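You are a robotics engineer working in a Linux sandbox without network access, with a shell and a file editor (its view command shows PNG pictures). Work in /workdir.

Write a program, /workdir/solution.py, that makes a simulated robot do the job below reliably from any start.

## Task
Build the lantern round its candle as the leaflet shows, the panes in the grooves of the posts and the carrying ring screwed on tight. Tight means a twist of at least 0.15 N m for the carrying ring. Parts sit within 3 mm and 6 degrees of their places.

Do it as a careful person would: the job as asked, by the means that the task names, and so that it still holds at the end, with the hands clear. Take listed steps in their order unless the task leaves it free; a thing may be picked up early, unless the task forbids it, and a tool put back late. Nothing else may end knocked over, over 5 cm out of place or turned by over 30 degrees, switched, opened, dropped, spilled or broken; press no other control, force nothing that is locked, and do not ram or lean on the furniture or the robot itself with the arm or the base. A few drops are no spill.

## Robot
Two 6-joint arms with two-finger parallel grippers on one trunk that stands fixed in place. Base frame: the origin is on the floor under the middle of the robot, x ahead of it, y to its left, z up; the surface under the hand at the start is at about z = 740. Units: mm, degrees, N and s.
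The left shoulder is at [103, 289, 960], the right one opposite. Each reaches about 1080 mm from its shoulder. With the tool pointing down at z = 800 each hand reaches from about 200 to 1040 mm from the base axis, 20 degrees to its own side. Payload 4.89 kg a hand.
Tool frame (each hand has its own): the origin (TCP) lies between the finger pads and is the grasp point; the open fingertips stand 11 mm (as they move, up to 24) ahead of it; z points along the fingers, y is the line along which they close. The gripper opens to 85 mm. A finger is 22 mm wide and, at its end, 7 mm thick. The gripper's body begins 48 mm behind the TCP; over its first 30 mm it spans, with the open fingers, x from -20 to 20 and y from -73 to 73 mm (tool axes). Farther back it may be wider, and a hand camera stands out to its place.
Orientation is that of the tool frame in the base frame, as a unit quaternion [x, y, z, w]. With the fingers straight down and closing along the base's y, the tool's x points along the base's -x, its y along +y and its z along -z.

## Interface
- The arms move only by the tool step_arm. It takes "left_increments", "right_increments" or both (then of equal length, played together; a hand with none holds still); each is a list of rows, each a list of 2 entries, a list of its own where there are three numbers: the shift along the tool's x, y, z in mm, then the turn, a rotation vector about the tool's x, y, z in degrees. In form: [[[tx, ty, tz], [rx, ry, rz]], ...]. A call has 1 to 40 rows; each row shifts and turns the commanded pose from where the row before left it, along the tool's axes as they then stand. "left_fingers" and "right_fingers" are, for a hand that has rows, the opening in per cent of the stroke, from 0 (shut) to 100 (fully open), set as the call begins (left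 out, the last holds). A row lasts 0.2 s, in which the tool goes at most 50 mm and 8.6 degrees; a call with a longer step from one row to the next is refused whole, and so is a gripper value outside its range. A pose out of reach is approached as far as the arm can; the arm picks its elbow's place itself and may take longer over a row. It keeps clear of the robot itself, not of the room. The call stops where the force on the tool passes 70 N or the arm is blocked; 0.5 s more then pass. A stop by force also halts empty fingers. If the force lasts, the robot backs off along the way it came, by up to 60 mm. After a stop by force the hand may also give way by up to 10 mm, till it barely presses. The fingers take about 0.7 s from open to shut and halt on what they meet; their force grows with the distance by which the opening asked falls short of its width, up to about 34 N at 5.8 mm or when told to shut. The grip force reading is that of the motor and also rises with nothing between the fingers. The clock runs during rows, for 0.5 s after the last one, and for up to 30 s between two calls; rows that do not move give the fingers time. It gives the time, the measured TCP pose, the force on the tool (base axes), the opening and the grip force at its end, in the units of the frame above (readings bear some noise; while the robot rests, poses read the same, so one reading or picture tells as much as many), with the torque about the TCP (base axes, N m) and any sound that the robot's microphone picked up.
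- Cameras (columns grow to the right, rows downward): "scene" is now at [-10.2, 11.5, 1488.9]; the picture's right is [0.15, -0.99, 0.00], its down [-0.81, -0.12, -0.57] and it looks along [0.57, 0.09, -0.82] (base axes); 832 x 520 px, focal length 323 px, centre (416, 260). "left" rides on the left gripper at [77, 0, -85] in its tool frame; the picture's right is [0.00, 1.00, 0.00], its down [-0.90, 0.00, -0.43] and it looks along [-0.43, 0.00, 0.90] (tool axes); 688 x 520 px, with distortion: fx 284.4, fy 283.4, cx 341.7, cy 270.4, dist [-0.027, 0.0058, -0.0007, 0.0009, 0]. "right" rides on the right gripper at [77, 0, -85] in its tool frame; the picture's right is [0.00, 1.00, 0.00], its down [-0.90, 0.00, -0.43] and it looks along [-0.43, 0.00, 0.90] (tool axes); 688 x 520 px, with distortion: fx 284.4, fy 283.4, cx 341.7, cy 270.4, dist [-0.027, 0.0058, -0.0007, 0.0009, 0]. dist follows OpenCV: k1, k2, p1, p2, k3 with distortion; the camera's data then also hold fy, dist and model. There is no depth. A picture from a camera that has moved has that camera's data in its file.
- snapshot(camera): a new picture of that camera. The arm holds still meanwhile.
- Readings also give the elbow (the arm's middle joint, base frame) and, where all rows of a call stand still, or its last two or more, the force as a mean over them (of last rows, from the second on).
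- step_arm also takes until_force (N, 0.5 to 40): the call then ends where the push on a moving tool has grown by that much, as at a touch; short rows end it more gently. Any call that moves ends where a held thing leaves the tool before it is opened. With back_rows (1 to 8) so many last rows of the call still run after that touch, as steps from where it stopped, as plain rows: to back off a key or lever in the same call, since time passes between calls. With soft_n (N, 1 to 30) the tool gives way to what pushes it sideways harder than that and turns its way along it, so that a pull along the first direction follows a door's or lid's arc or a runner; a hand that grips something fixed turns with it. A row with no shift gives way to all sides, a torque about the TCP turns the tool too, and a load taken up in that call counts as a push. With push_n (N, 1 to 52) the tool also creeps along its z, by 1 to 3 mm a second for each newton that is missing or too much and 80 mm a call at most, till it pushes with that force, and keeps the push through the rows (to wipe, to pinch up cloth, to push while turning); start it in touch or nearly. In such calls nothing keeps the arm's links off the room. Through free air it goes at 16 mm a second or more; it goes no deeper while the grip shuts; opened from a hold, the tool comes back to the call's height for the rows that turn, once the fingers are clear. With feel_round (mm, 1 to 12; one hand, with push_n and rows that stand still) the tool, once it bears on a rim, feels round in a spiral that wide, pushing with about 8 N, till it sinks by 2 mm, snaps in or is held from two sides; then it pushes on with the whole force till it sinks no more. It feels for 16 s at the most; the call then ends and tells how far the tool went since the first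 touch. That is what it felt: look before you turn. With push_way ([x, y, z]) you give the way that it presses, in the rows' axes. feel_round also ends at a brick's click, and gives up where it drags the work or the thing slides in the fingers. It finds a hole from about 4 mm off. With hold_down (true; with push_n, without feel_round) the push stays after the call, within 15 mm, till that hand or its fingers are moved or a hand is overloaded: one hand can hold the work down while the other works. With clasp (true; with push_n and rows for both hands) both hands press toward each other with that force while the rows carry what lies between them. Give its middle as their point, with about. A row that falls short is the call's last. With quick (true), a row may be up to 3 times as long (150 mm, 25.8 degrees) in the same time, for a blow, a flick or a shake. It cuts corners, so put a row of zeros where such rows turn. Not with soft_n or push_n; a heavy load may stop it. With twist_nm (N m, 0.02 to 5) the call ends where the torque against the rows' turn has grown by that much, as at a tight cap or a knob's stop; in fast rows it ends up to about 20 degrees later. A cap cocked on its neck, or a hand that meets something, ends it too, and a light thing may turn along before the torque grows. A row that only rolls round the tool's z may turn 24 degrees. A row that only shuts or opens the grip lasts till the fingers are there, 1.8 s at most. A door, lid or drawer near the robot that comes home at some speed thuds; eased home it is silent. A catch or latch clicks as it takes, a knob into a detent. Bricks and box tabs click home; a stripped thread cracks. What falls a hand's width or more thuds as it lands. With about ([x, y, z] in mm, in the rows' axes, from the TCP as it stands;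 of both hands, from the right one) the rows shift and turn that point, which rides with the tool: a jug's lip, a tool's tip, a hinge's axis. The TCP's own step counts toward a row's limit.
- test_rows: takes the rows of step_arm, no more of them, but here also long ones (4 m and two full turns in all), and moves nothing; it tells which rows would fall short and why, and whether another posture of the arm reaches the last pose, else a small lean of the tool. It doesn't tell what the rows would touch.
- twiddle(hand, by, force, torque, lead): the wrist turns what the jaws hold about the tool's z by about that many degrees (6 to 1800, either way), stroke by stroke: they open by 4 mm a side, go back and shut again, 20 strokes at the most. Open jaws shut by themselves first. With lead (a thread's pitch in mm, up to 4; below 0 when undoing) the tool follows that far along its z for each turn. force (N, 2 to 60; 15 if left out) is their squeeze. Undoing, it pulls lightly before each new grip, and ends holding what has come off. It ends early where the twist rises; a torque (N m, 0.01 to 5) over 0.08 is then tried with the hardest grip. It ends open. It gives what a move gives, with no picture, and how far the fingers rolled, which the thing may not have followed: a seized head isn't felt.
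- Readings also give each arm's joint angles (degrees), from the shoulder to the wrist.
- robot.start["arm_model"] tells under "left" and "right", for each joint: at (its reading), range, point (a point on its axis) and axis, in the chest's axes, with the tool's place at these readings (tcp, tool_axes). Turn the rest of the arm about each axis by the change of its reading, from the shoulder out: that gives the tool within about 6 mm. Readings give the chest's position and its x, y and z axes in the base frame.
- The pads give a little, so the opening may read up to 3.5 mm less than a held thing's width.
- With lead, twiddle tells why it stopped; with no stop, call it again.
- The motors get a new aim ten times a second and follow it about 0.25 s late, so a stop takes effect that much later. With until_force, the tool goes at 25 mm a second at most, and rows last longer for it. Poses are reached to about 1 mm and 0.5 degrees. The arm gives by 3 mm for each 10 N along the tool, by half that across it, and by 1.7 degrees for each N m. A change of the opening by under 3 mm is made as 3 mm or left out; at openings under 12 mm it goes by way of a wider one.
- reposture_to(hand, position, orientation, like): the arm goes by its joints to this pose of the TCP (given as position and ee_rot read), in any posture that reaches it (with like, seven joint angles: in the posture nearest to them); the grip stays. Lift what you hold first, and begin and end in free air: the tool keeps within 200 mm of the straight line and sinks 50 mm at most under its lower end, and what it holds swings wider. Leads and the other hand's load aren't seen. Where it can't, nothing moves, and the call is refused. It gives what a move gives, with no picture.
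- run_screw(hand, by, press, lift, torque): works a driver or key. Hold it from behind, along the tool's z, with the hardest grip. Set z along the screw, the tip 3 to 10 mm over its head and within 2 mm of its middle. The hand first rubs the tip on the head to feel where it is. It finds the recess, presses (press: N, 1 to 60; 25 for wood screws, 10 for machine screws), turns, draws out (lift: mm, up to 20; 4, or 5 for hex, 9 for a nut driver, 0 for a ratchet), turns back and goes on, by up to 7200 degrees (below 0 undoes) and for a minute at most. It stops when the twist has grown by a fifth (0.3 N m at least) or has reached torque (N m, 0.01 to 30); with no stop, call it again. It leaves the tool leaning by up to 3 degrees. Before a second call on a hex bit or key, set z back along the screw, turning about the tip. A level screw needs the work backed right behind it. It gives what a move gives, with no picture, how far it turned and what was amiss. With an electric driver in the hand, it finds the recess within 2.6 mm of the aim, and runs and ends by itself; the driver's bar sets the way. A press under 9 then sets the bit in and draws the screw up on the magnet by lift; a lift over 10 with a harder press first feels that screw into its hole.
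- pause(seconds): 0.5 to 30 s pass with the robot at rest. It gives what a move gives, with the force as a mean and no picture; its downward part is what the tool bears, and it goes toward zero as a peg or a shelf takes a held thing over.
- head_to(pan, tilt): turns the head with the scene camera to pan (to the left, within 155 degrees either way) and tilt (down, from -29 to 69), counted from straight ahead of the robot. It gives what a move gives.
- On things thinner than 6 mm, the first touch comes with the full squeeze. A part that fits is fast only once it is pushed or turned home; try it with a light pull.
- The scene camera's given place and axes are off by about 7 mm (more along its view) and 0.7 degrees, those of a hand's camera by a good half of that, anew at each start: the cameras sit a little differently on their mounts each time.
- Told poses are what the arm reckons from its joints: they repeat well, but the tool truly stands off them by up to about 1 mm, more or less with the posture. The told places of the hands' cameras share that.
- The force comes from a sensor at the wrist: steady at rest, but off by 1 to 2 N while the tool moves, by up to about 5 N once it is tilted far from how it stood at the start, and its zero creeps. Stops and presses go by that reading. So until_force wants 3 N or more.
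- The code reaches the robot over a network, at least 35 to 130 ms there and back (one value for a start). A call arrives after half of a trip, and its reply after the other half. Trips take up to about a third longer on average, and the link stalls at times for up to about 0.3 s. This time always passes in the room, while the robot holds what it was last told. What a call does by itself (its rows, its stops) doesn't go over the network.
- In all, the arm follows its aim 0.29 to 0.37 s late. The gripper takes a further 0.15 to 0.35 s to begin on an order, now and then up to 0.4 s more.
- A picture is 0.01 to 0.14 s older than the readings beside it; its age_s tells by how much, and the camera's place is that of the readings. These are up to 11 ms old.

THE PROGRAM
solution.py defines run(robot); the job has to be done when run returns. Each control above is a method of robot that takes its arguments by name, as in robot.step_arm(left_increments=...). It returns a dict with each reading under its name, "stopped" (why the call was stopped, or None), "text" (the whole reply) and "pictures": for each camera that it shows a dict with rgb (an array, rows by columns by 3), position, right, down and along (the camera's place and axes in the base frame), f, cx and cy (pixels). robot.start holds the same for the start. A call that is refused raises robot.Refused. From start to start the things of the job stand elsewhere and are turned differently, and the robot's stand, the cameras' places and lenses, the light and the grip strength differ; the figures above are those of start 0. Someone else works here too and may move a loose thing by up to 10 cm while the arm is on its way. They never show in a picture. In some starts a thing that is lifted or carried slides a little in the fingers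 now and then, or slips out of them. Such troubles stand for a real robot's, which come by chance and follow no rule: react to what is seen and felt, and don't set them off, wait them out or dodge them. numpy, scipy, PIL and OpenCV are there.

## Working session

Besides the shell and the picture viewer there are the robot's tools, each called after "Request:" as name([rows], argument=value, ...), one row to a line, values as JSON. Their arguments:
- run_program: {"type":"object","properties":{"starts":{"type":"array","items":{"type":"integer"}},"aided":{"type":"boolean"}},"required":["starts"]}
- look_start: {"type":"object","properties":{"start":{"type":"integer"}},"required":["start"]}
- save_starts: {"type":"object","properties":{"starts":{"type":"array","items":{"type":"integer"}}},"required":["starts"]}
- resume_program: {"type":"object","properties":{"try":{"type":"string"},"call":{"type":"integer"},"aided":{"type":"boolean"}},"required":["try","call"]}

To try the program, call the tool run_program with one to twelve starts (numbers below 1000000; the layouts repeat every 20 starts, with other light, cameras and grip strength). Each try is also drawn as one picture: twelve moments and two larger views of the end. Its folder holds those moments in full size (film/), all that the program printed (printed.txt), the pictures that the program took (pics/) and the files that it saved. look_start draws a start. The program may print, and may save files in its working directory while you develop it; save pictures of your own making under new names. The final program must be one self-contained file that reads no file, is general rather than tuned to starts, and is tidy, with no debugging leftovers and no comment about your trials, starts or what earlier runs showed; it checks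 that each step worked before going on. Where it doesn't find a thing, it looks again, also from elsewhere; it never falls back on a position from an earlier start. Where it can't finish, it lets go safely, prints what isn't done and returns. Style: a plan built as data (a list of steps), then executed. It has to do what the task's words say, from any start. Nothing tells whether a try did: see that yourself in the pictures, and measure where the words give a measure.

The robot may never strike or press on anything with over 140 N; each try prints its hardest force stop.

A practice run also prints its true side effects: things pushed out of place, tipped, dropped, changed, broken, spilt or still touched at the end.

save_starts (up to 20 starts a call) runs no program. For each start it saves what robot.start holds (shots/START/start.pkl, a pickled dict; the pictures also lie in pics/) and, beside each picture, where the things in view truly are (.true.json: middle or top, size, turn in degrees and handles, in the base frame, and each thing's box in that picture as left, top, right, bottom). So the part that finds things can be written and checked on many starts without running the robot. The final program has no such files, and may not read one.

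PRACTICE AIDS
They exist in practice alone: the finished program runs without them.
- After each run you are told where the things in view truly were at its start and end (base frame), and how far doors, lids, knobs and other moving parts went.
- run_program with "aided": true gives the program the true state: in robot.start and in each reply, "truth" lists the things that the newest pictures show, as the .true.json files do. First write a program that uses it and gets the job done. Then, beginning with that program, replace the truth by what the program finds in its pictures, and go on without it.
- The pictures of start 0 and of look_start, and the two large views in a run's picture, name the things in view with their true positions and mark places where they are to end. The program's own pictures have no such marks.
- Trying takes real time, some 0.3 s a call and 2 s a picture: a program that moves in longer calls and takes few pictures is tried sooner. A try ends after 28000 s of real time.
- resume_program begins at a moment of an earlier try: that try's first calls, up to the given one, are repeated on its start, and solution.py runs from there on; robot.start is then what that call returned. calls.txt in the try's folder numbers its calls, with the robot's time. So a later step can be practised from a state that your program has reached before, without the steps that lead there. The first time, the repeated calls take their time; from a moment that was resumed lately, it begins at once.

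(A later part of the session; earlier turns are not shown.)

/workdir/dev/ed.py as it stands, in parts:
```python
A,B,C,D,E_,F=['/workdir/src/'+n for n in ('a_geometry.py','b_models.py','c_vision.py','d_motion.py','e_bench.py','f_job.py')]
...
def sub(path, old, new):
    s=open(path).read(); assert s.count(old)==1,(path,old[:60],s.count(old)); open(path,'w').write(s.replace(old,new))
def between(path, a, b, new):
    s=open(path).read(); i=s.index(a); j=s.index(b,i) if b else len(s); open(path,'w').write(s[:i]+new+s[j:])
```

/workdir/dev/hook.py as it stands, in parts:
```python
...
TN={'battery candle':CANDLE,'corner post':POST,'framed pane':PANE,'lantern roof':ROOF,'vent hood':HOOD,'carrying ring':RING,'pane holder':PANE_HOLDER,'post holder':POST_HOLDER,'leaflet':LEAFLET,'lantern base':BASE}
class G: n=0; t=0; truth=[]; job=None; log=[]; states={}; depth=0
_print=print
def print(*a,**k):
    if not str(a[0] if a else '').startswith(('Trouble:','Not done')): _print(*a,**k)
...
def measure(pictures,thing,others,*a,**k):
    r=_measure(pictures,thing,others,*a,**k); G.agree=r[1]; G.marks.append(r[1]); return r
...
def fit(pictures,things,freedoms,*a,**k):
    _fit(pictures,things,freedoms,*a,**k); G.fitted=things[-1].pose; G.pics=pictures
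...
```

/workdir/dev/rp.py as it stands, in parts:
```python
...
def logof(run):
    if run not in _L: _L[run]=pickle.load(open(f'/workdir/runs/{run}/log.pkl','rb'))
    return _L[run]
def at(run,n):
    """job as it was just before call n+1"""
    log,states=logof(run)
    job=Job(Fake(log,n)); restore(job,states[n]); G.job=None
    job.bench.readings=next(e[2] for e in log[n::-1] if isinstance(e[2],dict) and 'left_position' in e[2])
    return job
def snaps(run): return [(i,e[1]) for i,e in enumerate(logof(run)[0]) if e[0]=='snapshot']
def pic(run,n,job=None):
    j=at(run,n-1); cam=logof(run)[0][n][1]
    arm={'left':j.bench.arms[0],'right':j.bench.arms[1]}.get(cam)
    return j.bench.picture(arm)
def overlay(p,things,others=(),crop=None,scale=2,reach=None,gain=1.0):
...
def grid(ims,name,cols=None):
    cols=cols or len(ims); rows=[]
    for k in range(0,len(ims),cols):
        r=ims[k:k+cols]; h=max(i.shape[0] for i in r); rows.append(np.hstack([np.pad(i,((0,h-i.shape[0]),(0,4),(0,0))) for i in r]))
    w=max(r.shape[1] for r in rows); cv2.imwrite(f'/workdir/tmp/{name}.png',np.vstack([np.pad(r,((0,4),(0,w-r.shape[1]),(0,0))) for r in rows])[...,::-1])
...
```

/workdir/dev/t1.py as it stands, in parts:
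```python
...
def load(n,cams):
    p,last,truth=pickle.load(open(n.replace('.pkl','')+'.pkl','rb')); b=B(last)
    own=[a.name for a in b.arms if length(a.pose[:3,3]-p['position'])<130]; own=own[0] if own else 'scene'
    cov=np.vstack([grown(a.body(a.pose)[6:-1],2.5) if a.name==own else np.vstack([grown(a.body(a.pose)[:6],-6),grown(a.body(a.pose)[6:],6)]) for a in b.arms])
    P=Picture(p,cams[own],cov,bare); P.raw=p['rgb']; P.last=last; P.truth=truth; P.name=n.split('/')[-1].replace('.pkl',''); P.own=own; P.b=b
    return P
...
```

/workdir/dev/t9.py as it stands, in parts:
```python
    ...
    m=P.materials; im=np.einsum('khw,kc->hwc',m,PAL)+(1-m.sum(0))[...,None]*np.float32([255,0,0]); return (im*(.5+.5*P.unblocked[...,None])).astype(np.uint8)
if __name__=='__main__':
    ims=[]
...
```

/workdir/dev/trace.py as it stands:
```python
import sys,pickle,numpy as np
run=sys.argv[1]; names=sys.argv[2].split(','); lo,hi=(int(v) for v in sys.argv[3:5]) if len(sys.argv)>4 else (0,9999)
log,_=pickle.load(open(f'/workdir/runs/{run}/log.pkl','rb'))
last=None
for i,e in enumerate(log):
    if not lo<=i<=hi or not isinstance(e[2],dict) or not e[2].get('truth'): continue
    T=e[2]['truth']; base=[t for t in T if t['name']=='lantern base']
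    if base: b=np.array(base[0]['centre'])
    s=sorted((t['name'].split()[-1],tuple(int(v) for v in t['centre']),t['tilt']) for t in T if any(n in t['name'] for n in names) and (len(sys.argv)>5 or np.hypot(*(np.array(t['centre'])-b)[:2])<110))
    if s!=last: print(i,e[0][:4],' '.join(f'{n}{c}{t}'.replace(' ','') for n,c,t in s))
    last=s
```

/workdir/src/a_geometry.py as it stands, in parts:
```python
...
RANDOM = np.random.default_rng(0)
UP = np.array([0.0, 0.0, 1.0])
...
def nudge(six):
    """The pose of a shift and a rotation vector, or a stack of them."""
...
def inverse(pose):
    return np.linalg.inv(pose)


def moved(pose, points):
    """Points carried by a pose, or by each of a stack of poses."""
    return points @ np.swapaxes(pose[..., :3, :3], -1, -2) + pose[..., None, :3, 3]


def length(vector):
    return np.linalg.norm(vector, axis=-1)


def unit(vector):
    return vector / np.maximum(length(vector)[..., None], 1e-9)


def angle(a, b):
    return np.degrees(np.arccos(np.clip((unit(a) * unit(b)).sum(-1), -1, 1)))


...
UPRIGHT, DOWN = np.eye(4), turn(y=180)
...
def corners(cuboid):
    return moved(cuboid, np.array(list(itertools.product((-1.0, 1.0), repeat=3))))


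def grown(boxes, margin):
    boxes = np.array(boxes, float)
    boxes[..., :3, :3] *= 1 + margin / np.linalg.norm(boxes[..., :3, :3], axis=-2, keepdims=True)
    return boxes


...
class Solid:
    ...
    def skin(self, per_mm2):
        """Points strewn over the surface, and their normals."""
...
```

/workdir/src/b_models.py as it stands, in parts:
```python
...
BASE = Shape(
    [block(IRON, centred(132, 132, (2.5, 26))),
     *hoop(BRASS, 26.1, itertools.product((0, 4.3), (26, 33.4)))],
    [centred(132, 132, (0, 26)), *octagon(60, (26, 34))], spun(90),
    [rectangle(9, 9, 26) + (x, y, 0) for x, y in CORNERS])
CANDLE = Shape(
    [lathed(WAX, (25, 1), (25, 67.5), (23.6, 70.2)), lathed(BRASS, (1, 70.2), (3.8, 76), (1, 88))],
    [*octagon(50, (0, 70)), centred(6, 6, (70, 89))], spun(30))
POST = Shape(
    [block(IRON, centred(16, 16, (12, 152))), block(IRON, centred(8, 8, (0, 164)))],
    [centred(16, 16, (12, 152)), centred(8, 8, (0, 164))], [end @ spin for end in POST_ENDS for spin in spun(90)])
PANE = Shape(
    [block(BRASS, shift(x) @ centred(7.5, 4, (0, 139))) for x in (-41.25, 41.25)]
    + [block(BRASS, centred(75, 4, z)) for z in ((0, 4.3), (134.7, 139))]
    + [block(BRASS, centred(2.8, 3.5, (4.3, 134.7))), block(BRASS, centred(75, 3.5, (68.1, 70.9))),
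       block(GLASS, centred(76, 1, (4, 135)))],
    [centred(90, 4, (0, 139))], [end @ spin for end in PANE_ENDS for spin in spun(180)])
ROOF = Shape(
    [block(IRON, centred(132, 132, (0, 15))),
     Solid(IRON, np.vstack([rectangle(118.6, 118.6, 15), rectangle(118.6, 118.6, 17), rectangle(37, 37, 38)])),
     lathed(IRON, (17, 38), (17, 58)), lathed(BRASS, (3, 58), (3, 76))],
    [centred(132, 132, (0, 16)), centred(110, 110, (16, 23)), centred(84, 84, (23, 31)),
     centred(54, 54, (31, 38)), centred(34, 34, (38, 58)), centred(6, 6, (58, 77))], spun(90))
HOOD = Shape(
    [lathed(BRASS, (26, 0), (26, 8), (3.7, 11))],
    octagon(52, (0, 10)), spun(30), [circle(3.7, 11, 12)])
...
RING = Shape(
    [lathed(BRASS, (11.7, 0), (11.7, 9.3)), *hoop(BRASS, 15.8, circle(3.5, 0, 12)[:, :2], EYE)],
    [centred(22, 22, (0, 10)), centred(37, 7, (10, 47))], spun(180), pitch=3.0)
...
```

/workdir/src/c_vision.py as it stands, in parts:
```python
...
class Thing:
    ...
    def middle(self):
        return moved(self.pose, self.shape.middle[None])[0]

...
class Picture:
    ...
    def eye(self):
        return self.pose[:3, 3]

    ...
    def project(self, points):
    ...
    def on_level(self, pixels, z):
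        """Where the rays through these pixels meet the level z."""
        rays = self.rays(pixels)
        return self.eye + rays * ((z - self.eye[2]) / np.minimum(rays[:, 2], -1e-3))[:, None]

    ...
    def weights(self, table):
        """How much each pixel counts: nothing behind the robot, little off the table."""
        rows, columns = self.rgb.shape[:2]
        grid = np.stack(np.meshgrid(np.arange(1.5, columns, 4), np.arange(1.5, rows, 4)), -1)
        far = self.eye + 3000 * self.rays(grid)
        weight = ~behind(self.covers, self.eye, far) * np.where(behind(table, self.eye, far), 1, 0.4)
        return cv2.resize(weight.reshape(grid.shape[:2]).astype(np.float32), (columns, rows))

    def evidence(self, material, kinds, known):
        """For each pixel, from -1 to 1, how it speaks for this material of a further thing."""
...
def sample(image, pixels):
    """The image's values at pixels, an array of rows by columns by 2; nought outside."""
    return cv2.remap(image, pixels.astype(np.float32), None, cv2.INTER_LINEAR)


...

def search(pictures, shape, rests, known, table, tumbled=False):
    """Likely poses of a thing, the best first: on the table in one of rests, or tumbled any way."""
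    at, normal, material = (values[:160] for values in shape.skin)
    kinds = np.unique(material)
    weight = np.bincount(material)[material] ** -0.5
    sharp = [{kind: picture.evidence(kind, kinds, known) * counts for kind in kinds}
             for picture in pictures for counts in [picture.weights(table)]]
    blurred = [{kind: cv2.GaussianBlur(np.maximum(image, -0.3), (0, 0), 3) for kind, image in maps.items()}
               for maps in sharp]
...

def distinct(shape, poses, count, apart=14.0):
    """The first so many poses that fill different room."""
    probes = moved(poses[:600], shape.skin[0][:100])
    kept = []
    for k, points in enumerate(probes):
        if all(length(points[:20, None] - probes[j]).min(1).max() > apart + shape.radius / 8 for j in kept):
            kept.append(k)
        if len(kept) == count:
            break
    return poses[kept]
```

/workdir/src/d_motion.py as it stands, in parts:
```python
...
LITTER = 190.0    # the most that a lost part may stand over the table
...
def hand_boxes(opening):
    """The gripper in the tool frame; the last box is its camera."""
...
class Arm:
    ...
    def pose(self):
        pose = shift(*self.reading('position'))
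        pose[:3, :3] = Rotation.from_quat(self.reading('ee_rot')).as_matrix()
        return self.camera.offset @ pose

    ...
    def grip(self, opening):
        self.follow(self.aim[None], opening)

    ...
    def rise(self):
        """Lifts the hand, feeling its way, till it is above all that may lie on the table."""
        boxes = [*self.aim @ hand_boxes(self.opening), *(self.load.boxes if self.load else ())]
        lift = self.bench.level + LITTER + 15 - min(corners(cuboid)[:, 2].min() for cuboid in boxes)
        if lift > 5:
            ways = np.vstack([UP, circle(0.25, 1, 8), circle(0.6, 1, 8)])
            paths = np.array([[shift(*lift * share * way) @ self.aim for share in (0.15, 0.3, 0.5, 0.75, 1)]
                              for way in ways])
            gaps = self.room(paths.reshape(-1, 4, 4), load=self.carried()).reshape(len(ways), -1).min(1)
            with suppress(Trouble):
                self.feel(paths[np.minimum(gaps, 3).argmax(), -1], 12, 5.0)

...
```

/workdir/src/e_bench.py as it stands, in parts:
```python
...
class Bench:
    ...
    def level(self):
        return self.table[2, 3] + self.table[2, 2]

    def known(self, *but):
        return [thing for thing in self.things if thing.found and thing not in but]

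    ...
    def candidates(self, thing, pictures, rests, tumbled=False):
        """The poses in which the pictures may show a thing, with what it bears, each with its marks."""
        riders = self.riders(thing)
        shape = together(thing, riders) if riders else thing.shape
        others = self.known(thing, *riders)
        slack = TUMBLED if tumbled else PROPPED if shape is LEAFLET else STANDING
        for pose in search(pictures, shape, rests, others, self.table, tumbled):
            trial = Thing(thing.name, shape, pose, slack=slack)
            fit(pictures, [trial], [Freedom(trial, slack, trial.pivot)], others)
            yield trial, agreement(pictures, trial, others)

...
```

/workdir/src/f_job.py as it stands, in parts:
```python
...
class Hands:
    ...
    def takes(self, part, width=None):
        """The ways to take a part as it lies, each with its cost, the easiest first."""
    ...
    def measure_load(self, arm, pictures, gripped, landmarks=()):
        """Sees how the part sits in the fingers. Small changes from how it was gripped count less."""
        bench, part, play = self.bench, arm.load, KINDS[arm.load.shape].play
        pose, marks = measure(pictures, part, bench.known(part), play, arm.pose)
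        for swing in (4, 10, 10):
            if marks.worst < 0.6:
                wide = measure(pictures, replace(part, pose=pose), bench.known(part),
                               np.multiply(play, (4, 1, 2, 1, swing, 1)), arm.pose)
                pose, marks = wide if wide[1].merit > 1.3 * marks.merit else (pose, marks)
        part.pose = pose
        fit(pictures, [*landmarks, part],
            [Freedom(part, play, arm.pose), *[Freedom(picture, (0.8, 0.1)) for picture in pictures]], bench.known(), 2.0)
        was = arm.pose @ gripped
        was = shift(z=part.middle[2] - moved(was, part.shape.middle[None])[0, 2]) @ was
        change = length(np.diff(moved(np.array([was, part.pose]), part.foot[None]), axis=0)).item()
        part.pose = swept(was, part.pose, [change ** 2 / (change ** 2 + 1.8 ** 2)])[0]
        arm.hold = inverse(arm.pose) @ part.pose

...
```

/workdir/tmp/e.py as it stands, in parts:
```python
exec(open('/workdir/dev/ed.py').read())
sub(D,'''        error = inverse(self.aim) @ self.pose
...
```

View /workdir/runs/028_start26/film.png

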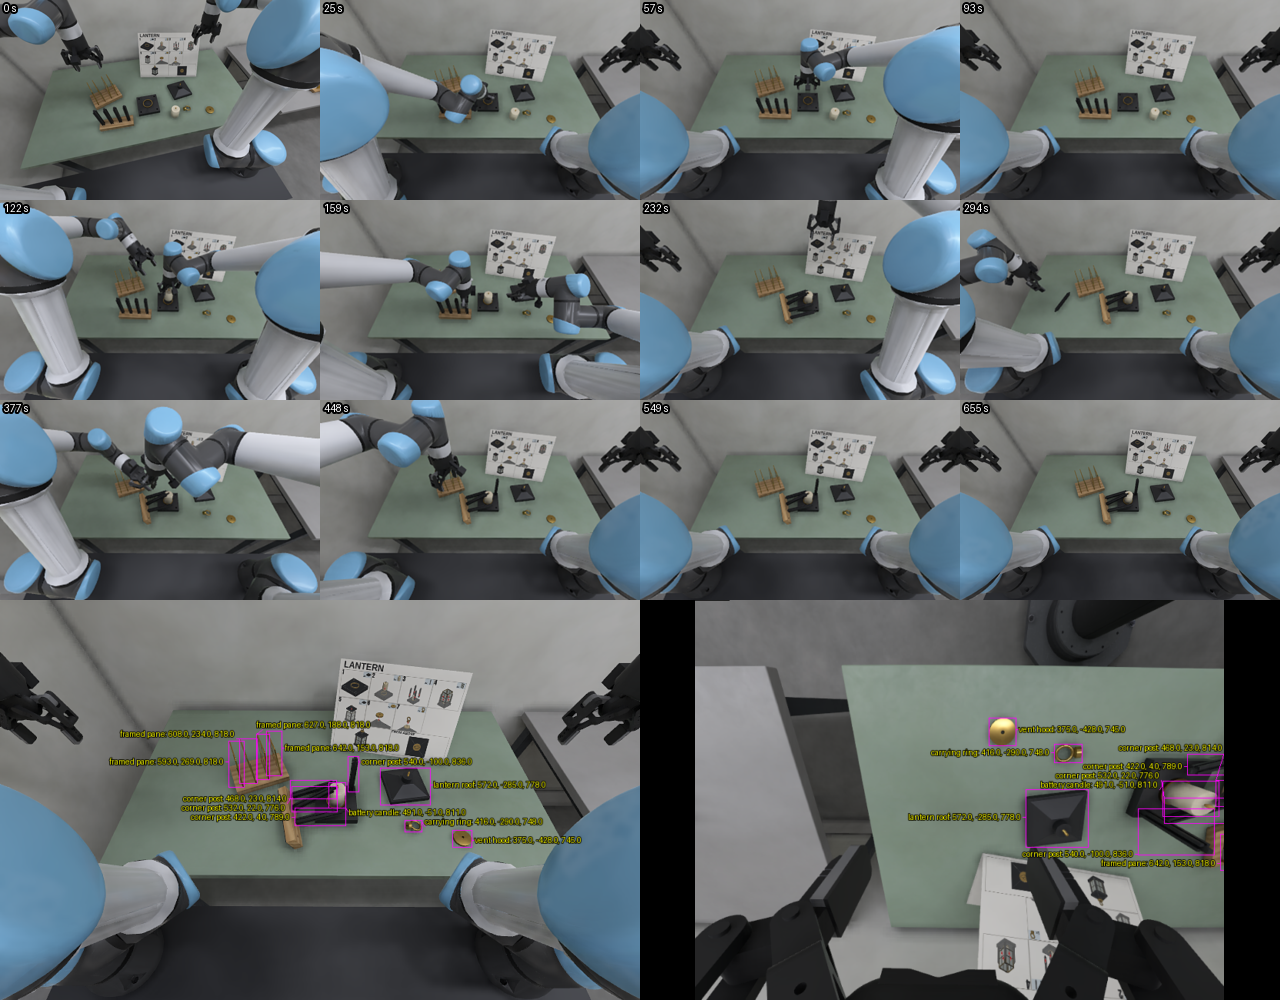

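```bash
cd /workdir; awk '/== screw/{f=1} f' runs/028_start34/dev.txt | grep -v "cand roof\|cand pane h\|cand post h" | cut -c1-175 | head -80; python3 dev/trace.py 028_start34 ring 300 400 all | cut -c1-100 | awk '{printf "%s | ", $0} END{print ""}'
```

```text
[297   708] == screw the carrying ring on tight
[297   708] lay carrying ring
[298   740] take right carrying ring cost 440 tool tilt 0
[300   744]  cand carrying ring 1p tumbled=False 0.96/0.52/0.33 [ 456. -381.  749.] -0.22
[300   744] sight 0.96/0.53/0.34 [ 456.3 -380.7  749.5] tilt 102.6 true [456.0, -380.0, 748.0] tilt 102 d=[ 0.3 -0.7  1.5]
[302   752]  cand carrying ring 2p tumbled=False 0.98/0.53/0.38 [ 456. -380.  750.] -0.22
[302   752] sight 0.98/0.54/0.38 [ 456.4 -380.3  749.5] tilt 102.6 true [456.0, -380.0, 748.0] tilt 102 d=[ 0.4 -0.3  1.5]
[308   766] !! grasp: Trouble the fingers do not shut on the carrying ring
[310   774] == screw the carrying ring on tight
[310   774] lay carrying ring
[310   774] take right carrying ring cost 414 tool tilt 13
[312   789]  cand carrying ring 1p tumbled=False 0.96/0.59/0.39 [ 461. -366.  750.] -0.22
[312   789] locate carrying ring True 1p [ 460.7 -366.1  749.5] z.z=-0.22 true [461.0, -366.0, 748.0] tilt 102 d=[-0.3 -0.1  1.5]
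[312   789] !! sight: Trouble the carrying ring has moved
[312   789] == screw the carrying ring on tight
[312   789] lay carrying ring
[313   817] take left carrying ring cost 440 tool tilt 0
[315   823]  cand carrying ring 1p tumbled=False 0.91/0.57/0.40 [ 462. -366.  750.] -0.22
[315   823] sight 0.91/0.57/0.41 [ 461.7 -365.7  749.5] tilt 102.6 true [461.0, -366.0, 748.0] tilt 102 d=[0.7 0.3 1.5]
[317   832]  cand carrying ring 2p tumbled=False 0.95/0.59/0.42 [ 462. -366.  750.] -0.22
[317   832] sight 0.95/0.58/0.41 [ 461.6 -365.8  749.5] tilt 102.6 true [461.0, -366.0, 748.0] tilt 102 d=[0.6 0.2 1.5]
[321   842] held 37.2 F 32.7 [ 0.  -0.   0.3 -0.   0.   0. ]
[322   844] STOP stopped in row 8 (left hand): the held thing left the tool; the commanded pose is now the measured one
[322   844] !! follow: Trouble the carrying ring slipped out of the fingers
[323   851] == screw the carrying ring on tight
[323   851] hunt carrying ring from [ 461.8 -365.8  795.4]
[330   870]  cand carrying ring 3p tumbled=False 0.94/0.73/0.53 [ 473. -384.  750.] -0.22 | 0.57/0.38/0.19 [ 486. -373.  765.] 1.00
[330   870]  cand carrying ring 3p tumbled=True 0.95/0.72/0.51 [ 473. -384.  750.] -0.21 | 0.76/0.53/0.37 [ 469. -373.  762.] 0.41
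[330   870]  cand carrying ring 3p tumbled=True 
[334   907] ## hunted carrying ring 0.95/0.69/0.48 [ 473.2 -383.9  749.5] z.z=-0.22 in None true [474.0, -384.0, 748.0] tilt 102 d=[-0.8  0.1  1.5]
[334   907] lay carrying ring
[334   907] take right carrying ring cost 440 tool tilt 0
[336   931]  cand carrying ring 1p tumbled=False 0.95/0.57/0.36 [ 473. -384.  750.] -0.22
[336   931] sight 0.95/0.59/0.37 [ 472.9 -383.8  749.5] tilt 102.6 true [474.0, -384.0, 748.0] tilt 102 d=[-1.1  0.2  1.5]
[338   940]  cand carrying ring 2p tumbled=False 0.96/0.64/0.45 [ 473. -384.  750.] -0.22
[338   940] sight 0.96/0.65/0.45 [ 473.1 -383.7  749.5] tilt 102.6 true [474.0, -384.0, 748.0] tilt 102 d=[-0.9  0.3  1.5]
[344   955] !! grasp: Trouble the fingers do not shut on the carrying ring
[346   963] == screw the carrying ring on tight
[346   963] lay carrying ring
[346   963] take right carrying ring cost 390 tool tilt 25
[348   996]  cand carrying ring 1p tumbled=False 0.90/0.72/0.47 [ 488. -393.  750.] -0.22
[348   996] locate carrying ring True 1p [ 487.5 -393.4  749.5] z.z=-0.22 true [488.0, -395.0, 748.0] tilt 102 d=[-0.5  1.6  1.5]
[348   996] !! sight: Trouble the carrying ring has moved
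[348   996] == screw the carrying ring on tight
[348   996] lay carrying ring
[348   996] take right carrying ring cost 390 tool tilt 25
[350  1026]  cand carrying ring 1p tumbled=False 0.97/0.62/0.43 [ 488. -394.  750.] -0.22
[350  1026] sight 0.97/0.62/0.43 [ 487.5 -393.9  749.5] tilt 102.6 true [488.0, -395.0, 748.0] tilt 102 d=[-0.5  1.1  1.5]
[352  1035]  cand carrying ring 2p tumbled=False 0.97/0.61/0.47 [ 487. -394.  750.] -0.22
[352  1035] sight 0.97/0.61/0.48 [ 487.3 -394.1  749.5] tilt 102.6 true [488.0, -395.0, 748.0] tilt 102 d=[-0.7  0.9  1.5]
[359  1050] !! grasp: Trouble the fingers do not shut on the carrying ring
[360  1057] == screw the carrying ring on tight
[360  1057] lay carrying ring
[360  1057] take right carrying ring cost 440 tool tilt 0
[362  1080]  cand carrying ring 1p tumbled=False 0.92/0.70/0.45 [ 500. -402.  750.] -0.22
[362  1080] locate carrying ring True 1p [ 499.1 -401.7  749.5] z.z=-0.22 true [501.0, -403.0, 748.0] tilt 102 d=[-1.9  1.3  1.5]
[362  1080] !! sight: Trouble the carrying ring has moved
[362  1080] == screw the carrying ring on tight
[362  1080] lay carrying ring
[362  1080] take right carrying ring cost 336 tool tilt 46
[364  1088]  cand carrying ring 1p tumbled=False 0.99/0.59/0.49 [ 499. -402.  750.] -0.22
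[364  1088] sight 0.99/0.58/0.49 [ 499.5 -402.3  749.5] tilt 102.6 true [501.0, -403.0, 748.0] tilt 102 d=[-1.5  0.7  1.5]
[366  1097]  cand carrying ring 2p tumbled=False 0.95/0.61/0.51 [ 499. -403.  749.] -0.22 | 0.57/0.41/0.33 [ 524. -374.  750.] -0.22
[366  1097] sight 0.97/0.72/0.59 [ 498.6 -403.3  749.5] tilt 102.6 true [501.0, -403.0, 748.0] tilt 102 d=[-2.4 -0.3  1.5]
[371  1108] held 37.2 F 32.7 [ 0.7  0.   0.9  0.  -0.1  0. ]
[374  1115] in hand seen [ 3.6 -0.5  0.9  0.1  0.5 -0. ] used [ 3.2 -0.4  0.2] ag 0.98/0.88/0.72 true [498.0, -485.0, 803.0] tilt 1 d=[ 1.4 -0.2  4.9]
[378  1121] feel free z 777.3 left 0.2 F [ 1.9  0.2 -2. ]
[379  1123] feel touch z 776.9 left 9.4 F [ 1.1  0.3 -1.6]
[382  1126] sight 0.97/0.93/0.75 [ 500.1 -485.   765.5] tilt 0.0 true [502.0, -485.0, 765.0] tilt 0 d=[-1.9 -0.   0.5]
[384  1133] take right carrying ring cost 0 tool tilt 0
[386  1137] sight 0.99/0.80/0.60 [ 500.1 -484.7  765.5] tilt 0.0 true [502.0, -485.0, 765.0] tilt 0 d=[-1.9  0.3  0.5]
[388  1144] sight 0.99/0.84/0.63 [ 500.8 -484.7  765.5] tilt 0.0 true [502.0, -485.0, 765.0] tilt 0 d=[-1.2  0.3  0.5]
[391  1151] held 6.8 F 32.6 [ 0.8  0.   0.6  0.  -0.1  0. ]
[392  1153] STOP stopped in row 9 (right hand): the held thing left the tool; the commanded pose is now the measured one
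[392  1153] !! follow: Trouble the carrying ring slipped out of the fingers
[395  1167] end; placed 11 real 1581 cpu 360
300 snap ring(456,-380,748)102 | 305 step ring(458,-371,752)90 | 307 step ring(461,-366,748)102 | 321 step ring(462,-365,748)102 | 322 step ring(473,-383,748)101 | 323 step ring(474,-384,748)102 | 341 step ring(486,-391,750)96 | 343 step ring(488,-395,748)102 | 357 step ring(499,-401,749)100 | 358 step ring(501,-403,748)102 | 371 step ring(500,-402,748)102 | 372 step ring(501,-402,797)102 | 373 step ring(498,-485,803)1 | 375 step ring(500,-485,779)0 | 376 step ring(500,-485,773)0 | 377 step ring(501,-485,773)0 | 378 step ring(502,-485,766)0 | 379 step ring(502,-485,765)0 | 391 step ring(501,-485,765)0 | 392 step ring(501,-403,763)147 | 393 step ring(471,-378,748)102 | 
```

```bash
cd /workdir; cat > tmp/slides.py <<'E'
import glob,re,collections
out=collections.defaultdict(list); slips=collections.Counter(); takes=collections.Counter()
for f in sorted(glob.glob('/workdir/runs/02[0-9]_*/dev.txt')):
    kind=None; first=False
    for l in open(f):
        m=re.search(r'take (left|right) (.*) cost',l)
        if m: kind=m.group(2)
        if '] held' in l: first=True; takes[kind]+=1
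        m=re.search(r'in hand seen \[(.*?)\] used \[(.*?)\].*d=\[(.*?)\]',l)
        if m and first:
            first=False; used=[float(v) for v in m.group(2).split()]; d=[float(v) for v in m.group(3).split()]
            s=used[2]+d[2]
            if abs(s)>4: out[kind].append((round(s),f.split('/')[-2][1:].replace('_start','s')))
        m=re.search(r'STOP stopped in row (\d+).*left the tool',l)
        if m: slips[kind]+=1
print(takes); print(slips)
for k,v in out.items(): print(k,sorted(v))
E
python3 tmp/slides.py; ls runs | grep -c '^02'
```

```text
Counter({'post': 179, 'pane': 159, 'carrying ring': 88, 'candle': 54, 'roof': 47, 'vent hood': 42})
Counter({'carrying ring': 6, 'post': 4, 'roof': 2, 'vent hood': 1})
candle [(4, '28s26'), (6, '25s3'), (14, '27s0'), (16, '26s0')]
pane [(4, '25s3'), (4, '28s27'), (5, '27s16'), (6, '25s6'), (6, '26s18'), (6, '28s23'), (7, '26s18'), (7, '28s23'), (12, '28s23'), (16, '25s3'), (25, '28s27'), (27, '28s24')]
carrying ring [(5, '28s34'), (14, '26s18')]
roof [(6, '27s0'), (6, '28s27')]
post [(4, '28s23'), (12, '28s24'), (14, '27s16')]
61
```

```bash
cd /workdir; cat > tmp/t2.py <<'E'
exec(open('/workdir/dev/rp.py').read())
run='028_start34'; log,st=logof(run)
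for rng,a in (((303,309),'right'),((318,323),'left'),((339,345),'right'),((354,360),'right'),((368,373),'right'),((389,393),'right')):
    for i in range(*rng):
        e=log[i]; o=e[2]; k=e[3]
        r=[t for t in o.get('truth',[]) if 'ring' in t['name']]
        print(i,e[0],k.get(a+'_fingers') and round(k[a+'_fingers']),k.get('until_force'),o[a+'_position'],o[a+'_opening'],o[a+'_grip_force'],o[a+'_wrist_force'],r and (r[0]['centre'],r[0]['yaw'],r[0]['tilt']))
    print()
j=at(run,304); print(j.bench.level,[a.camera.offset[:3,3] for a in j.bench.arms]); c=j.hands.carry; print(c.part.pose.round(2)); print((c.part.pose@c.grip.pose).round(2))
ims=[]
for n in (302,338):
    j=at(run,n); p=pic(run,n); ims.append(overlay(p,[j.hands.carry.part],j.bench.known(),crop=(200,200,490,440),scale=2,gain=1.3))
grid(ims,'a',2)
E
python3 tmp/t2.py
```

```text
303 step_arm None None [452.0, -380.8, 818.4] 54.3 0.1 [0.6, 0.0, -0.2] ([456.0, -380.0, 748.0], -99.0, 102)
304 step_arm None 6 [451.6, -379.8, 769.7] 54.3 0.0 [0.7, -0.5, 0.6] ([456.0, -380.0, 748.0], -99.0, 102)
305 step_arm 0.0 None [451.3, -380.8, 772.9] 11.0 32.9 [-1.5, -3.7, 10.0] ([458.0, -371.0, 752.0], -101.0, 90)
306 step_arm None None [451.4, -380.8, 772.9] 11.0 33.0 [-1.5, -3.4, 9.9] ([458.0, -371.0, 752.0], -101.0, 90)
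307 step_arm 64 None [451.3, -380.6, 773.0] 54.0 0.0 [0.2, -0.4, 0.6] ([461.0, -366.0, 748.0], -104.0, 102)
308 step_arm None None [452.3, -379.5, 815.6] 54.0 0.1 [0.9, -0.1, 0.2] ([461.0, -366.0, 748.0], -104.0, 102)

318 step_arm None None [459.0, -364.5, 817.0] 54.3 0.0 [-0.1, 1.0, -0.7] ([461.0, -366.0, 748.0], -104.0, 102)
319 step_arm None None [458.0, -364.2, 817.1] 54.3 0.1 [0.7, 1.4, -1.5] ([461.0, -366.0, 748.0], -104.0, 102)
320 step_arm None 6 [457.0, -364.6, 767.3] 54.3 0.0 [0.6, 1.9, -1.0] ([461.0, -366.0, 748.0], -104.0, 102)
321 step_arm 0.0 None [457.0, -364.1, 767.8] 37.2 32.7 [0.6, 0.9, -1.7] ([462.0, -365.0, 748.0], -104.0, 102)
322 step_arm None None [457.4, -363.9, 813.2] 0.0 24.3 [-0.4, 1.2, -1.5] ([473.0, -383.0, 748.0], -49.0, 101)

339 step_arm None None [470.1, -387.4, 818.4] 54.0 0.1 [0.7, -0.8, 0.5] ([474.0, -384.0, 748.0], -49.0, 102)
340 step_arm None 6 [469.6, -387.6, 769.6] 54.0 0.2 [0.9, -0.4, 0.3] ([474.0, -384.0, 748.0], -49.0, 102)
341 step_arm 0.0 None [469.9, -388.0, 772.3] 0.0 23.3 [-1.7, -0.8, 9.4] ([486.0, -391.0, 750.0], -50.0, 96)
342 step_arm None None [469.9, -388.0, 772.3] 0.0 23.3 [-1.3, -0.7, 9.6] ([486.0, -391.0, 750.0], -50.0, 96)
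343 step_arm 64 None [469.7, -387.9, 772.4] 54.0 0.1 [0.7, -0.9, 0.6] ([488.0, -395.0, 748.0], -50.0, 102)
344 step_arm None None [469.3, -386.3, 816.0] 54.0 0.0 [0.4, -0.2, 0.2] ([488.0, -395.0, 748.0], -50.0, 102)

354 step_arm None None [465.0, -412.3, 815.0] 54.0 0.0 [0.1, -0.5, -0.2] ([488.0, -395.0, 748.0], -50.0, 102)
355 step_arm None None [466.1, -412.5, 815.2] 54.0 0.0 [0.4, -0.4, -0.3] ([488.0, -395.0, 748.0], -50.0, 102)
356 step_arm None 6 [481.9, -399.3, 770.3] 54.0 0.1 [0.1, -0.8, 0.3] ([488.0, -395.0, 748.0], -50.0, 102)
357 step_arm 0.0 None [481.6, -400.0, 772.7] 0.0 22.9 [-1.4, -1.3, 9.0] ([499.0, -401.0, 749.0], -39.0, 100)
358 step_arm 64 None [481.5, -400.0, 773.2] 54.3 0.0 [0.3, -0.6, 0.0] ([501.0, -403.0, 748.0], -39.0, 102)
359 step_arm None None [466.0, -412.6, 815.7] 54.3 0.2 [0.4, -0.8, -0.1] ([501.0, -403.0, 748.0], -39.0, 102)

368 step_arm None None [466.6, -442.4, 801.6] 54.3 0.2 [0.5, -0.1, -0.9] ([501.0, -403.0, 748.0], -39.0, 102)
369 step_arm None None [467.9, -442.5, 801.7] 54.3 0.1 [0.4, -0.1, -0.5] ([501.0, -403.0, 748.0], -39.0, 102)
370 step_arm None 6 [490.0, -414.6, 767.9] 54.3 0.0 [-0.1, -0.2, -0.3] ([501.0, -403.0, 748.0], -39.0, 102)
371 step_arm 0.0 None [490.0, -414.7, 767.5] 37.2 32.7 [-0.3, -0.8, -0.3] ([500.0, -402.0, 748.0], -40.0, 102)
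372 step_arm None None [490.1, -414.6, 816.9] 37.2 32.3 [0.2, -0.9, -1.1] ([501.0, -402.0, 797.0], -40.0, 102)

389 step_arm None None [501.0, -485.9, 831.0] 22.8 0.0 [0.3, -0.7, 0.8] ([502.0, -485.0, 765.0], -91.0, 0)
390 step_arm None 6 [500.6, -486.2, 781.8] 22.8 0.1 [0.6, -1.0, 0.3] ([502.0, -485.0, 765.0], -91.0, 0)
391 step_arm 0.0 None [500.5, -486.1, 781.8] 6.8 32.6 [0.7, -0.8, 0.8] ([501.0, -485.0, 765.0], -91.0, 0)
392 step_arm None None [501.0, -485.8, 831.6] 0.0 26.2 [0.3, -0.8, -0.3] ([501.0, -403.0, 763.0], 88.0, 147)

741.3181103137284 [array([-0. , -0.7,  0.9]), array([ 0. ,  0.7, -0.9])]
[[   0.2    0.2   -1.   479.7]
 [   1.    -0.     0.1 -384. ]
 [  -0.    -1.    -0.2  754.8]
 [   0.     0.     0.     1. ]]
[[  -1.     0.2   -0.   451.9]
 [   0.2    1.     0.  -379.6]
 [   0.    -0.    -1.   767.9]
 [   0.     0.     0.     1. ]]
```

View /workdir/tmp/a.png

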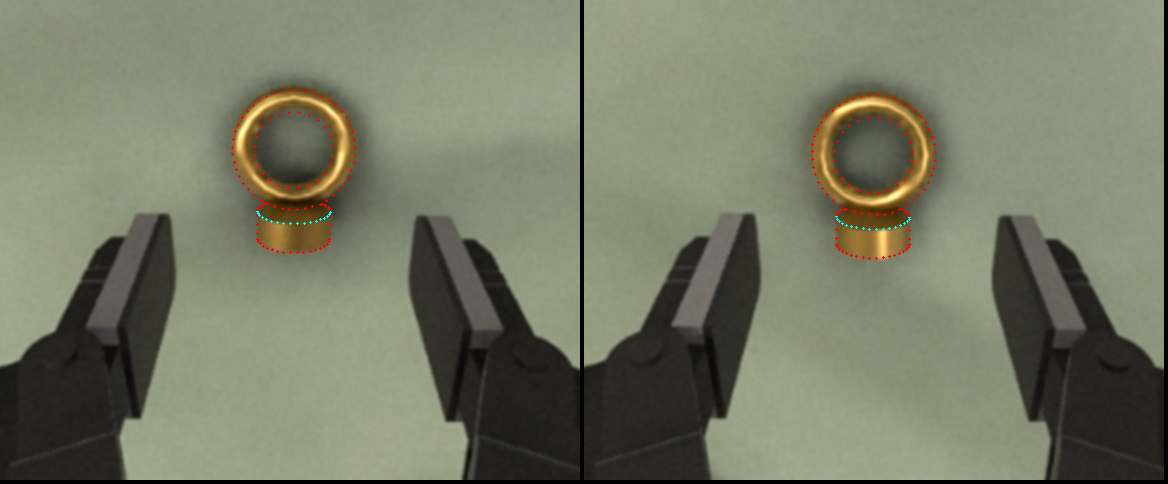

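```bash
cd /workdir; rm -rf tmp/src_v3; cp -r src tmp/src_v3; cat dev/ed.py; cat > tmp/e1.py <<'E'
exec(open('/workdir/dev/ed.py').read())
between(C,'def search(pictures','def distinct(','''class Search:
    """Looks for a shape by its colours alone, among the things that are known."""

    def __init__(self, pictures, shape, known, table):
        self.pictures, self.shape, self.known, self.table = pictures, shape, known, table
        self.kinds = np.unique(shape.skin[2])
        self.sharp = [{kind: picture.evidence(kind, self.kinds, known) * counts for kind in self.kinds}
                      for picture in pictures for counts in [picture.weights(table)]]
        self.blurred = [{kind: cv2.GaussianBlur(np.maximum(image, -0.3), (0, 0), 3) for kind, image in maps.items()}
                        for maps in self.sharp]

    def score(self, poses, evidence, boxes):
        """How the pictures speak for each pose, less what speaks against it: being in the table or in boxes."""
        at, normal, material = (values[:160] for values in self.shape.skin)
        weight = np.bincount(material)[material] ** -0.5
        points, total = moved(poses, at), 0.0
        for picture, maps in zip(self.pictures, evidence):
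            view = unit(picture.eye - points.mean(1))
            facing = np.maximum((view[:, None] @ poses[:, :3, :3])[:, 0] @ normal.T, 0.05) * weight
            pixels = picture.project(points)
            votes = sum(sample(maps[kind], pixels) * (material == kind) for kind in self.kinds)
            total += 4 * (votes * facing).sum(1) / weight.sum() / len(self.pictures)
        sunk = (points[..., 2] < top(self.table) - 2).mean(1)
        for cuboid in boxes:
            sunk += (np.abs(moved(inverse(cuboid), points)).max(-1) < 1).mean(1)
        off_table = np.abs(moved(inverse(self.table), poses[:, :3, 3]))[:, :2].max(1) > 1
        return total - 3 * sunk - off_table - (poses[:, 2, 2] < -0.6) * (self.shape is CANDLE)

    def climb(self, poses, free, effort, axes=UPRIGHT, boxes=()):
        """Improves the best of the poses by random steps along and round the free axes; the best first."""
        shape = self.shape
        scores = np.concatenate([self.score(some, self.blurred, boxes) for some in np.array_split(poses, 6)])
        chains = distinct(shape, poses[np.argsort(-scores)], effort)
        free = np.multiply(free, np.repeat([1, 60 / shape.radius], 3))
        for size in np.geomspace(10, 0.5, effort):
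            steps = RANDOM.normal(0, size, (len(chains), 32, 6)) * free * (RANDOM.random((len(chains), 32, 6)) < 0.6)
            steps[:, 0] = 0
            pivots = np.tile(axes, (len(chains), 1, 1, 1))
            pivots[..., :3, 3] = moved(chains, shape.middle[None])
            tried = pivots @ nudge(steps) @ inverse(pivots) @ chains[:, None]
            scores = self.score(tried.reshape(-1, 4, 4), self.blurred if size > 3 else self.sharp, boxes)
            scores = scores.reshape(len(chains), -1)
            chains = tried[np.arange(len(chains)), scores.argmax(1)]
        best = scores.max(1)
        order = np.argsort(-best)
        return distinct(shape, chains[order[best[order] > max(0.08, 0.5 * best.max())]], 5, 6.0)

    def strewn(self, rests, count, tilt=0):
        """Poses at rest, or tilted and raised from there, wherever the pictures show the main colour."""
        poses = nudge(RANDOM.uniform(-180, 180, (count, 1)) * np.eye(6)[5]) @ RANDOM.choice(rests, count)
        if tilt:
            lowest = moved(poses, self.shape.points)[..., 2].min(1) + RANDOM.exponential(20, count)
            poses = nudge(RANDOM.normal(0, tilt, (count, 6)) * (0, 0, 0, 1, 1, 0)) @ poses
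            poses[:, 2, 3] += lowest - moved(poses, self.shape.points)[..., 2].min(1)
        poses[:, 2, 3] += top(self.table)
        at, _, material = self.shape.skin
        main = np.bincount(material).argmax()
        anchors = moved(poses, RANDOM.choice(at[material == main], (count, 1)))[:, 0]
        for k, (picture, maps) in enumerate(zip(self.pictures, self.sharp)):
            pixels, some = np.argwhere(maps[main] > 0.5)[:, ::-1], slice(k, None, len(self.pictures))
            if len(pixels):
                spots = picture.on_level(RANDOM.choice(pixels, len(anchors[some])), anchors[some, 2])
                poses[some, :2, 3] += (spots - anchors[some])[:, :2]
        return poses

    def at_rest(self, rests):
        """Likely poses on the table."""
        return self.climb(self.strewn(rests, 3000), (1, 1, 0, 0, 0, 1), 12)

    def tumbled(self, rests):
        """Likely poses of a thing that may lie or lean on others."""
        boxes = [cuboid for thing in self.known if len(thing.shape.solids) < 5 or thing.shape is BASE
                 for cuboid in grown(thing.boxes, -1.5)]
        return self.climb(self.strewn(rests, 12000, 25), np.ones(6), 24, boxes=boxes)

    def in_hand(self, tool, hold):
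        """Likely poses of a held thing that may have slid and swung between the fingers."""
        moves = RANDOM.normal(0, (5, 0, 6, 0, 11, 0), (3000, 6))
        moves[:, :3] -= RANDOM.uniform(0, 45, (3000, 1)) ** 2 / 45 * tool[2, :3] * (1, 0, 1)
        return self.climb(tool @ nudge(moves) @ hold, (0.5, 0, 0.5, 0, 0.5, 0), 10, tool)


''')
sub(A,'''def grown(boxes''','''def bottom(boxes):
    return corners(np.array(boxes))[..., 2].min()


def top(boxes):
    return corners(np.array(boxes))[..., 2].max()


def grown(boxes''')
sub(E_,"return self.table[2, 3] + self.table[2, 2]","return top(self.table)")
sub(E_,'''        for pose in search(pictures, shape, rests, others, self.table, tumbled):
''','''        search = Search(pictures, shape, others, self.table)
        for pose in search.tumbled(rests) if tumbled else search.at_rest(rests):
''')
sub(D,'''        boxes = [*self.aim @ hand_boxes(self.opening), *(self.load.boxes if self.load else ())]
        lift = self.bench.level + LITTER + 15 - min(corners(cuboid)[:, 2].min() for cuboid in boxes)
''','''        boxes = [*self.aim @ hand_boxes(self.opening), *(self.load.boxes if self.load else ())]
        lift = self.bench.level + LITTER + 15 - bottom(boxes)
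''')
between(F,'''        pose, marks = measure(pictures, part, bench.known(part), play, arm.pose)
''','''        part.pose = pose
        fit(pictures, [*landmarks''','''        others = bench.known(part)
        pose, marks = measure(pictures, part, others, play, arm.pose)
        for guess in Search(pictures, part.shape, others, bench.table).in_hand(arm.pose, gripped)[:3]:
            slid = measure(pictures, replace(part, pose=guess), others, play, arm.pose)
            pose, marks = slid if slid[1].merit > 1.12 * marks.merit else (pose, marks)
''')
E
python3 tmp/e1.py; grep -n "search(" src/*.py dev/*.py | head
```

```text
A,B,C,D,E_,F=['/workdir/src/'+n for n in ('a_geometry.py','b_models.py','c_vision.py','d_motion.py','e_bench.py','f_job.py')]
H='/workdir/dev/hook.py'
def sub(path, old, new):
    s=open(path).read(); assert s.count(old)==1,(path,old[:60],s.count(old)); open(path,'w').write(s.replace(old,new))
def between(path, a, b, new):
    s=open(path).read(); i=s.index(a); j=s.index(b,i) if b else len(s); open(path,'w').write(s[:i]+new+s[j:])
dev/t10.py:13:        for pose in search([P],sh,rest,known,table):
```

```bash
cd /workdir; nproc; cat > dev/t_hand.py <<'E'
exec(open('/workdir/dev/rp.py').read())
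import re, multiprocessing as mp
cv2.setNumThreads(1)
P=lambda *a: None
def events(run):
    first=False
    for l in open(f'/workdir/runs/{run}/dev.txt'):
        if '] held' in l: first=True
        if 'in hand seen' in l and first:
            first=False; yield int(l[1:l.index(']')].split()[0])
def one(run):
    out=[]; log,st=logof(run); rng=np.random.default_rng(1)
    for n in events(run):
        two=log[n-1][0]=='snapshot'
        for mode in (0,1):
            j=at(run,n-1-two); arm=j.hands.carry.arm; part=arm.load
            if part is None: break
            pics=[j.bench.picture(arm)]+([j.bench.picture(arm.other)] if two else [])
            seat=[t for t in j.bench.things if t.shape is (ROOF if part.shape in (HOOD,RING) else BASE)] if two else []
            if mode:
                g=-arm.pose[2,:3]*(1,0,1); s=rng.uniform(5,{PANE:28,POST:35,CANDLE:20,ROOF:12,HOOD:3,RING:15}[part.shape])
                sw=rng.normal(0,4 if part.shape in (PANE,POST,RING) else 1)
                arm.hold=inverse(nudge(np.r_[s*g+(rng.normal(0,1),0,0),0,sw,0]))@arm.hold
            part.pose=arm.pose@arm.hold; t0=time.process_time()
            j.hands.measure_load(arm,pics,arm.hold,seat)
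            T=[t for t in G.truth if TN[t['name']] is part.shape]; t=min(T,key=lambda t:length(part.middle-t['centre']))
            tilt=angle(part.pose[:3,2],UP)
            out.append((run,n,mode,part.name,len(pics),part.middle-t['centre'],tilt-t['tilt'],time.process_time()-t0))
    return out
if __name__=='__main__':
    runs=sorted(os.path.basename(r) for p in sys.argv[1:] for r in glob.glob('/workdir/runs/'+p))
    with mp.Pool(os.cpu_count()) as pool: R=[x for o in pool.map(one,runs,1) for x in o]
    for mode in (0,1):
        for name in sorted({r[3] for r in R}):
            for k in (1,2):
                S=[r for r in R if r[2]==mode and r[3]==name and r[4]==k]
                if not S: continue
                bad=[r for r in S if length(r[5][:2])>2.6 or abs(r[5][2]-0.7)>3 or abs(r[6])>2.2]
                _print(mode,name,k,len(S),'bad',len(bad),'cpu %.1f'%np.mean([r[7] for r in S]),[(r[0][1:].replace('_start','s'),r[1],r[5].round().astype(int).tolist(),round(r[6])) for r in bad][:5])
E
time OMP_NUM_THREADS=1 OPENBLAS_NUM_THREADS=1 python3 dev/t_hand.py '028_*'
```

```text
2multiprocessing.pool.RemoteTraceback: 
"""
Traceback (most recent call last):
  File "/workdir/dev/t_hand.py", line 21, in one
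    g=-arm.pose[2,:3]*(1,0,1); s=rng.uniform(5,{PANE:28,POST:35,CANDLE:20,ROOF:12,HOOD:3,RING:15}[part.shape])
                                 ~~~~~~~~~~~^^^^^^^^^^^^^^^^^^^^^^^^^^^^^^^^^^^^^^^^^^^^^^^^^^^^^^^^^^^^^^^^^^
  File "numpy/random/_generator.pyx", line 1098, in numpy.random._generator.Generator.uniform
  File "numpy/random/_common.pyx", line 635, in numpy.random._common.cont
  File "numpy/random/_common.pyx", line 433, in numpy.random._common.check_constraint
ValueError: high - low < 0
"""

The above exception was the direct cause of the following exception:

Traceback (most recent call last):
  File "/workdir/dev/t_hand.py", line 32, in <module>
    with mp.Pool(os.cpu_count()) as pool: R=[x for o in pool.map(one,runs,1) for x in o]
                                                        ~~~~~~~~^^^^^^^^^^^^
ValueError: high - low < 0

real	7m59.673s
user	15m7.805s
sys	0m2.028s
```

```bash
cd /workdir; sed -i 's/s=rng.uniform(5,{PANE:28,POST:35,CANDLE:20,ROOF:12,HOOD:3,RING:15}\[part.shape\])/s=rng.uniform(0.2,1)*{PANE:28,POST:35,CANDLE:20,ROOF:12,HOOD:3,RING:15}[part.shape]/' dev/t_hand.py; time OMP_NUM_THREADS=1 OPENBLAS_NUM_THREADS=1 python3 dev/t_hand.py '028_start2[3478]'
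```

```text
0 candle 2 4 bad 0 cpu 2.5 []
0 carrying ring 1 2 bad 1 cpu 1.6 [('28s28', 294, [2, 0, 5], -1)]
0 carrying ring 2 2 bad 0 cpu 1.1 []
0 pane 2 15 bad 0 cpu 3.5 []
0 post 2 16 bad 0 cpu 1.6 []
0 roof 2 9 bad 0 cpu 12.9 []
0 vent hood 2 2 bad 0 cpu 1.3 []
1 candle 2 4 bad 0 cpu 2.8 []
1 carrying ring 1 2 bad 2 cpu 1.5 [('28s23', 384, [2, -1, 4], 0), ('28s28', 294, [2, 1, 6], 0)]
1 carrying ring 2 2 bad 2 cpu 1.1 [('28s23', 406, [-1, -1, 1], 3), ('28s28', 314, [2, 0, 10], 8)]
1 pane 2 15 bad 1 cpu 3.8 [('28s27', 225, [-1, -4, 1], 2)]
1 post 2 16 bad 2 cpu 2.6 [('28s24', 129, [0, 0, 5], 0), ('28s27', 164, [-2, -1, 4], 1)]
1 roof 2 9 bad 0 cpu 12.7 []
1 vent hood 2 2 bad 0 cpu 1.1 []
real	5m0.161s
user	7m35.248s
sys	0m1.171s
```

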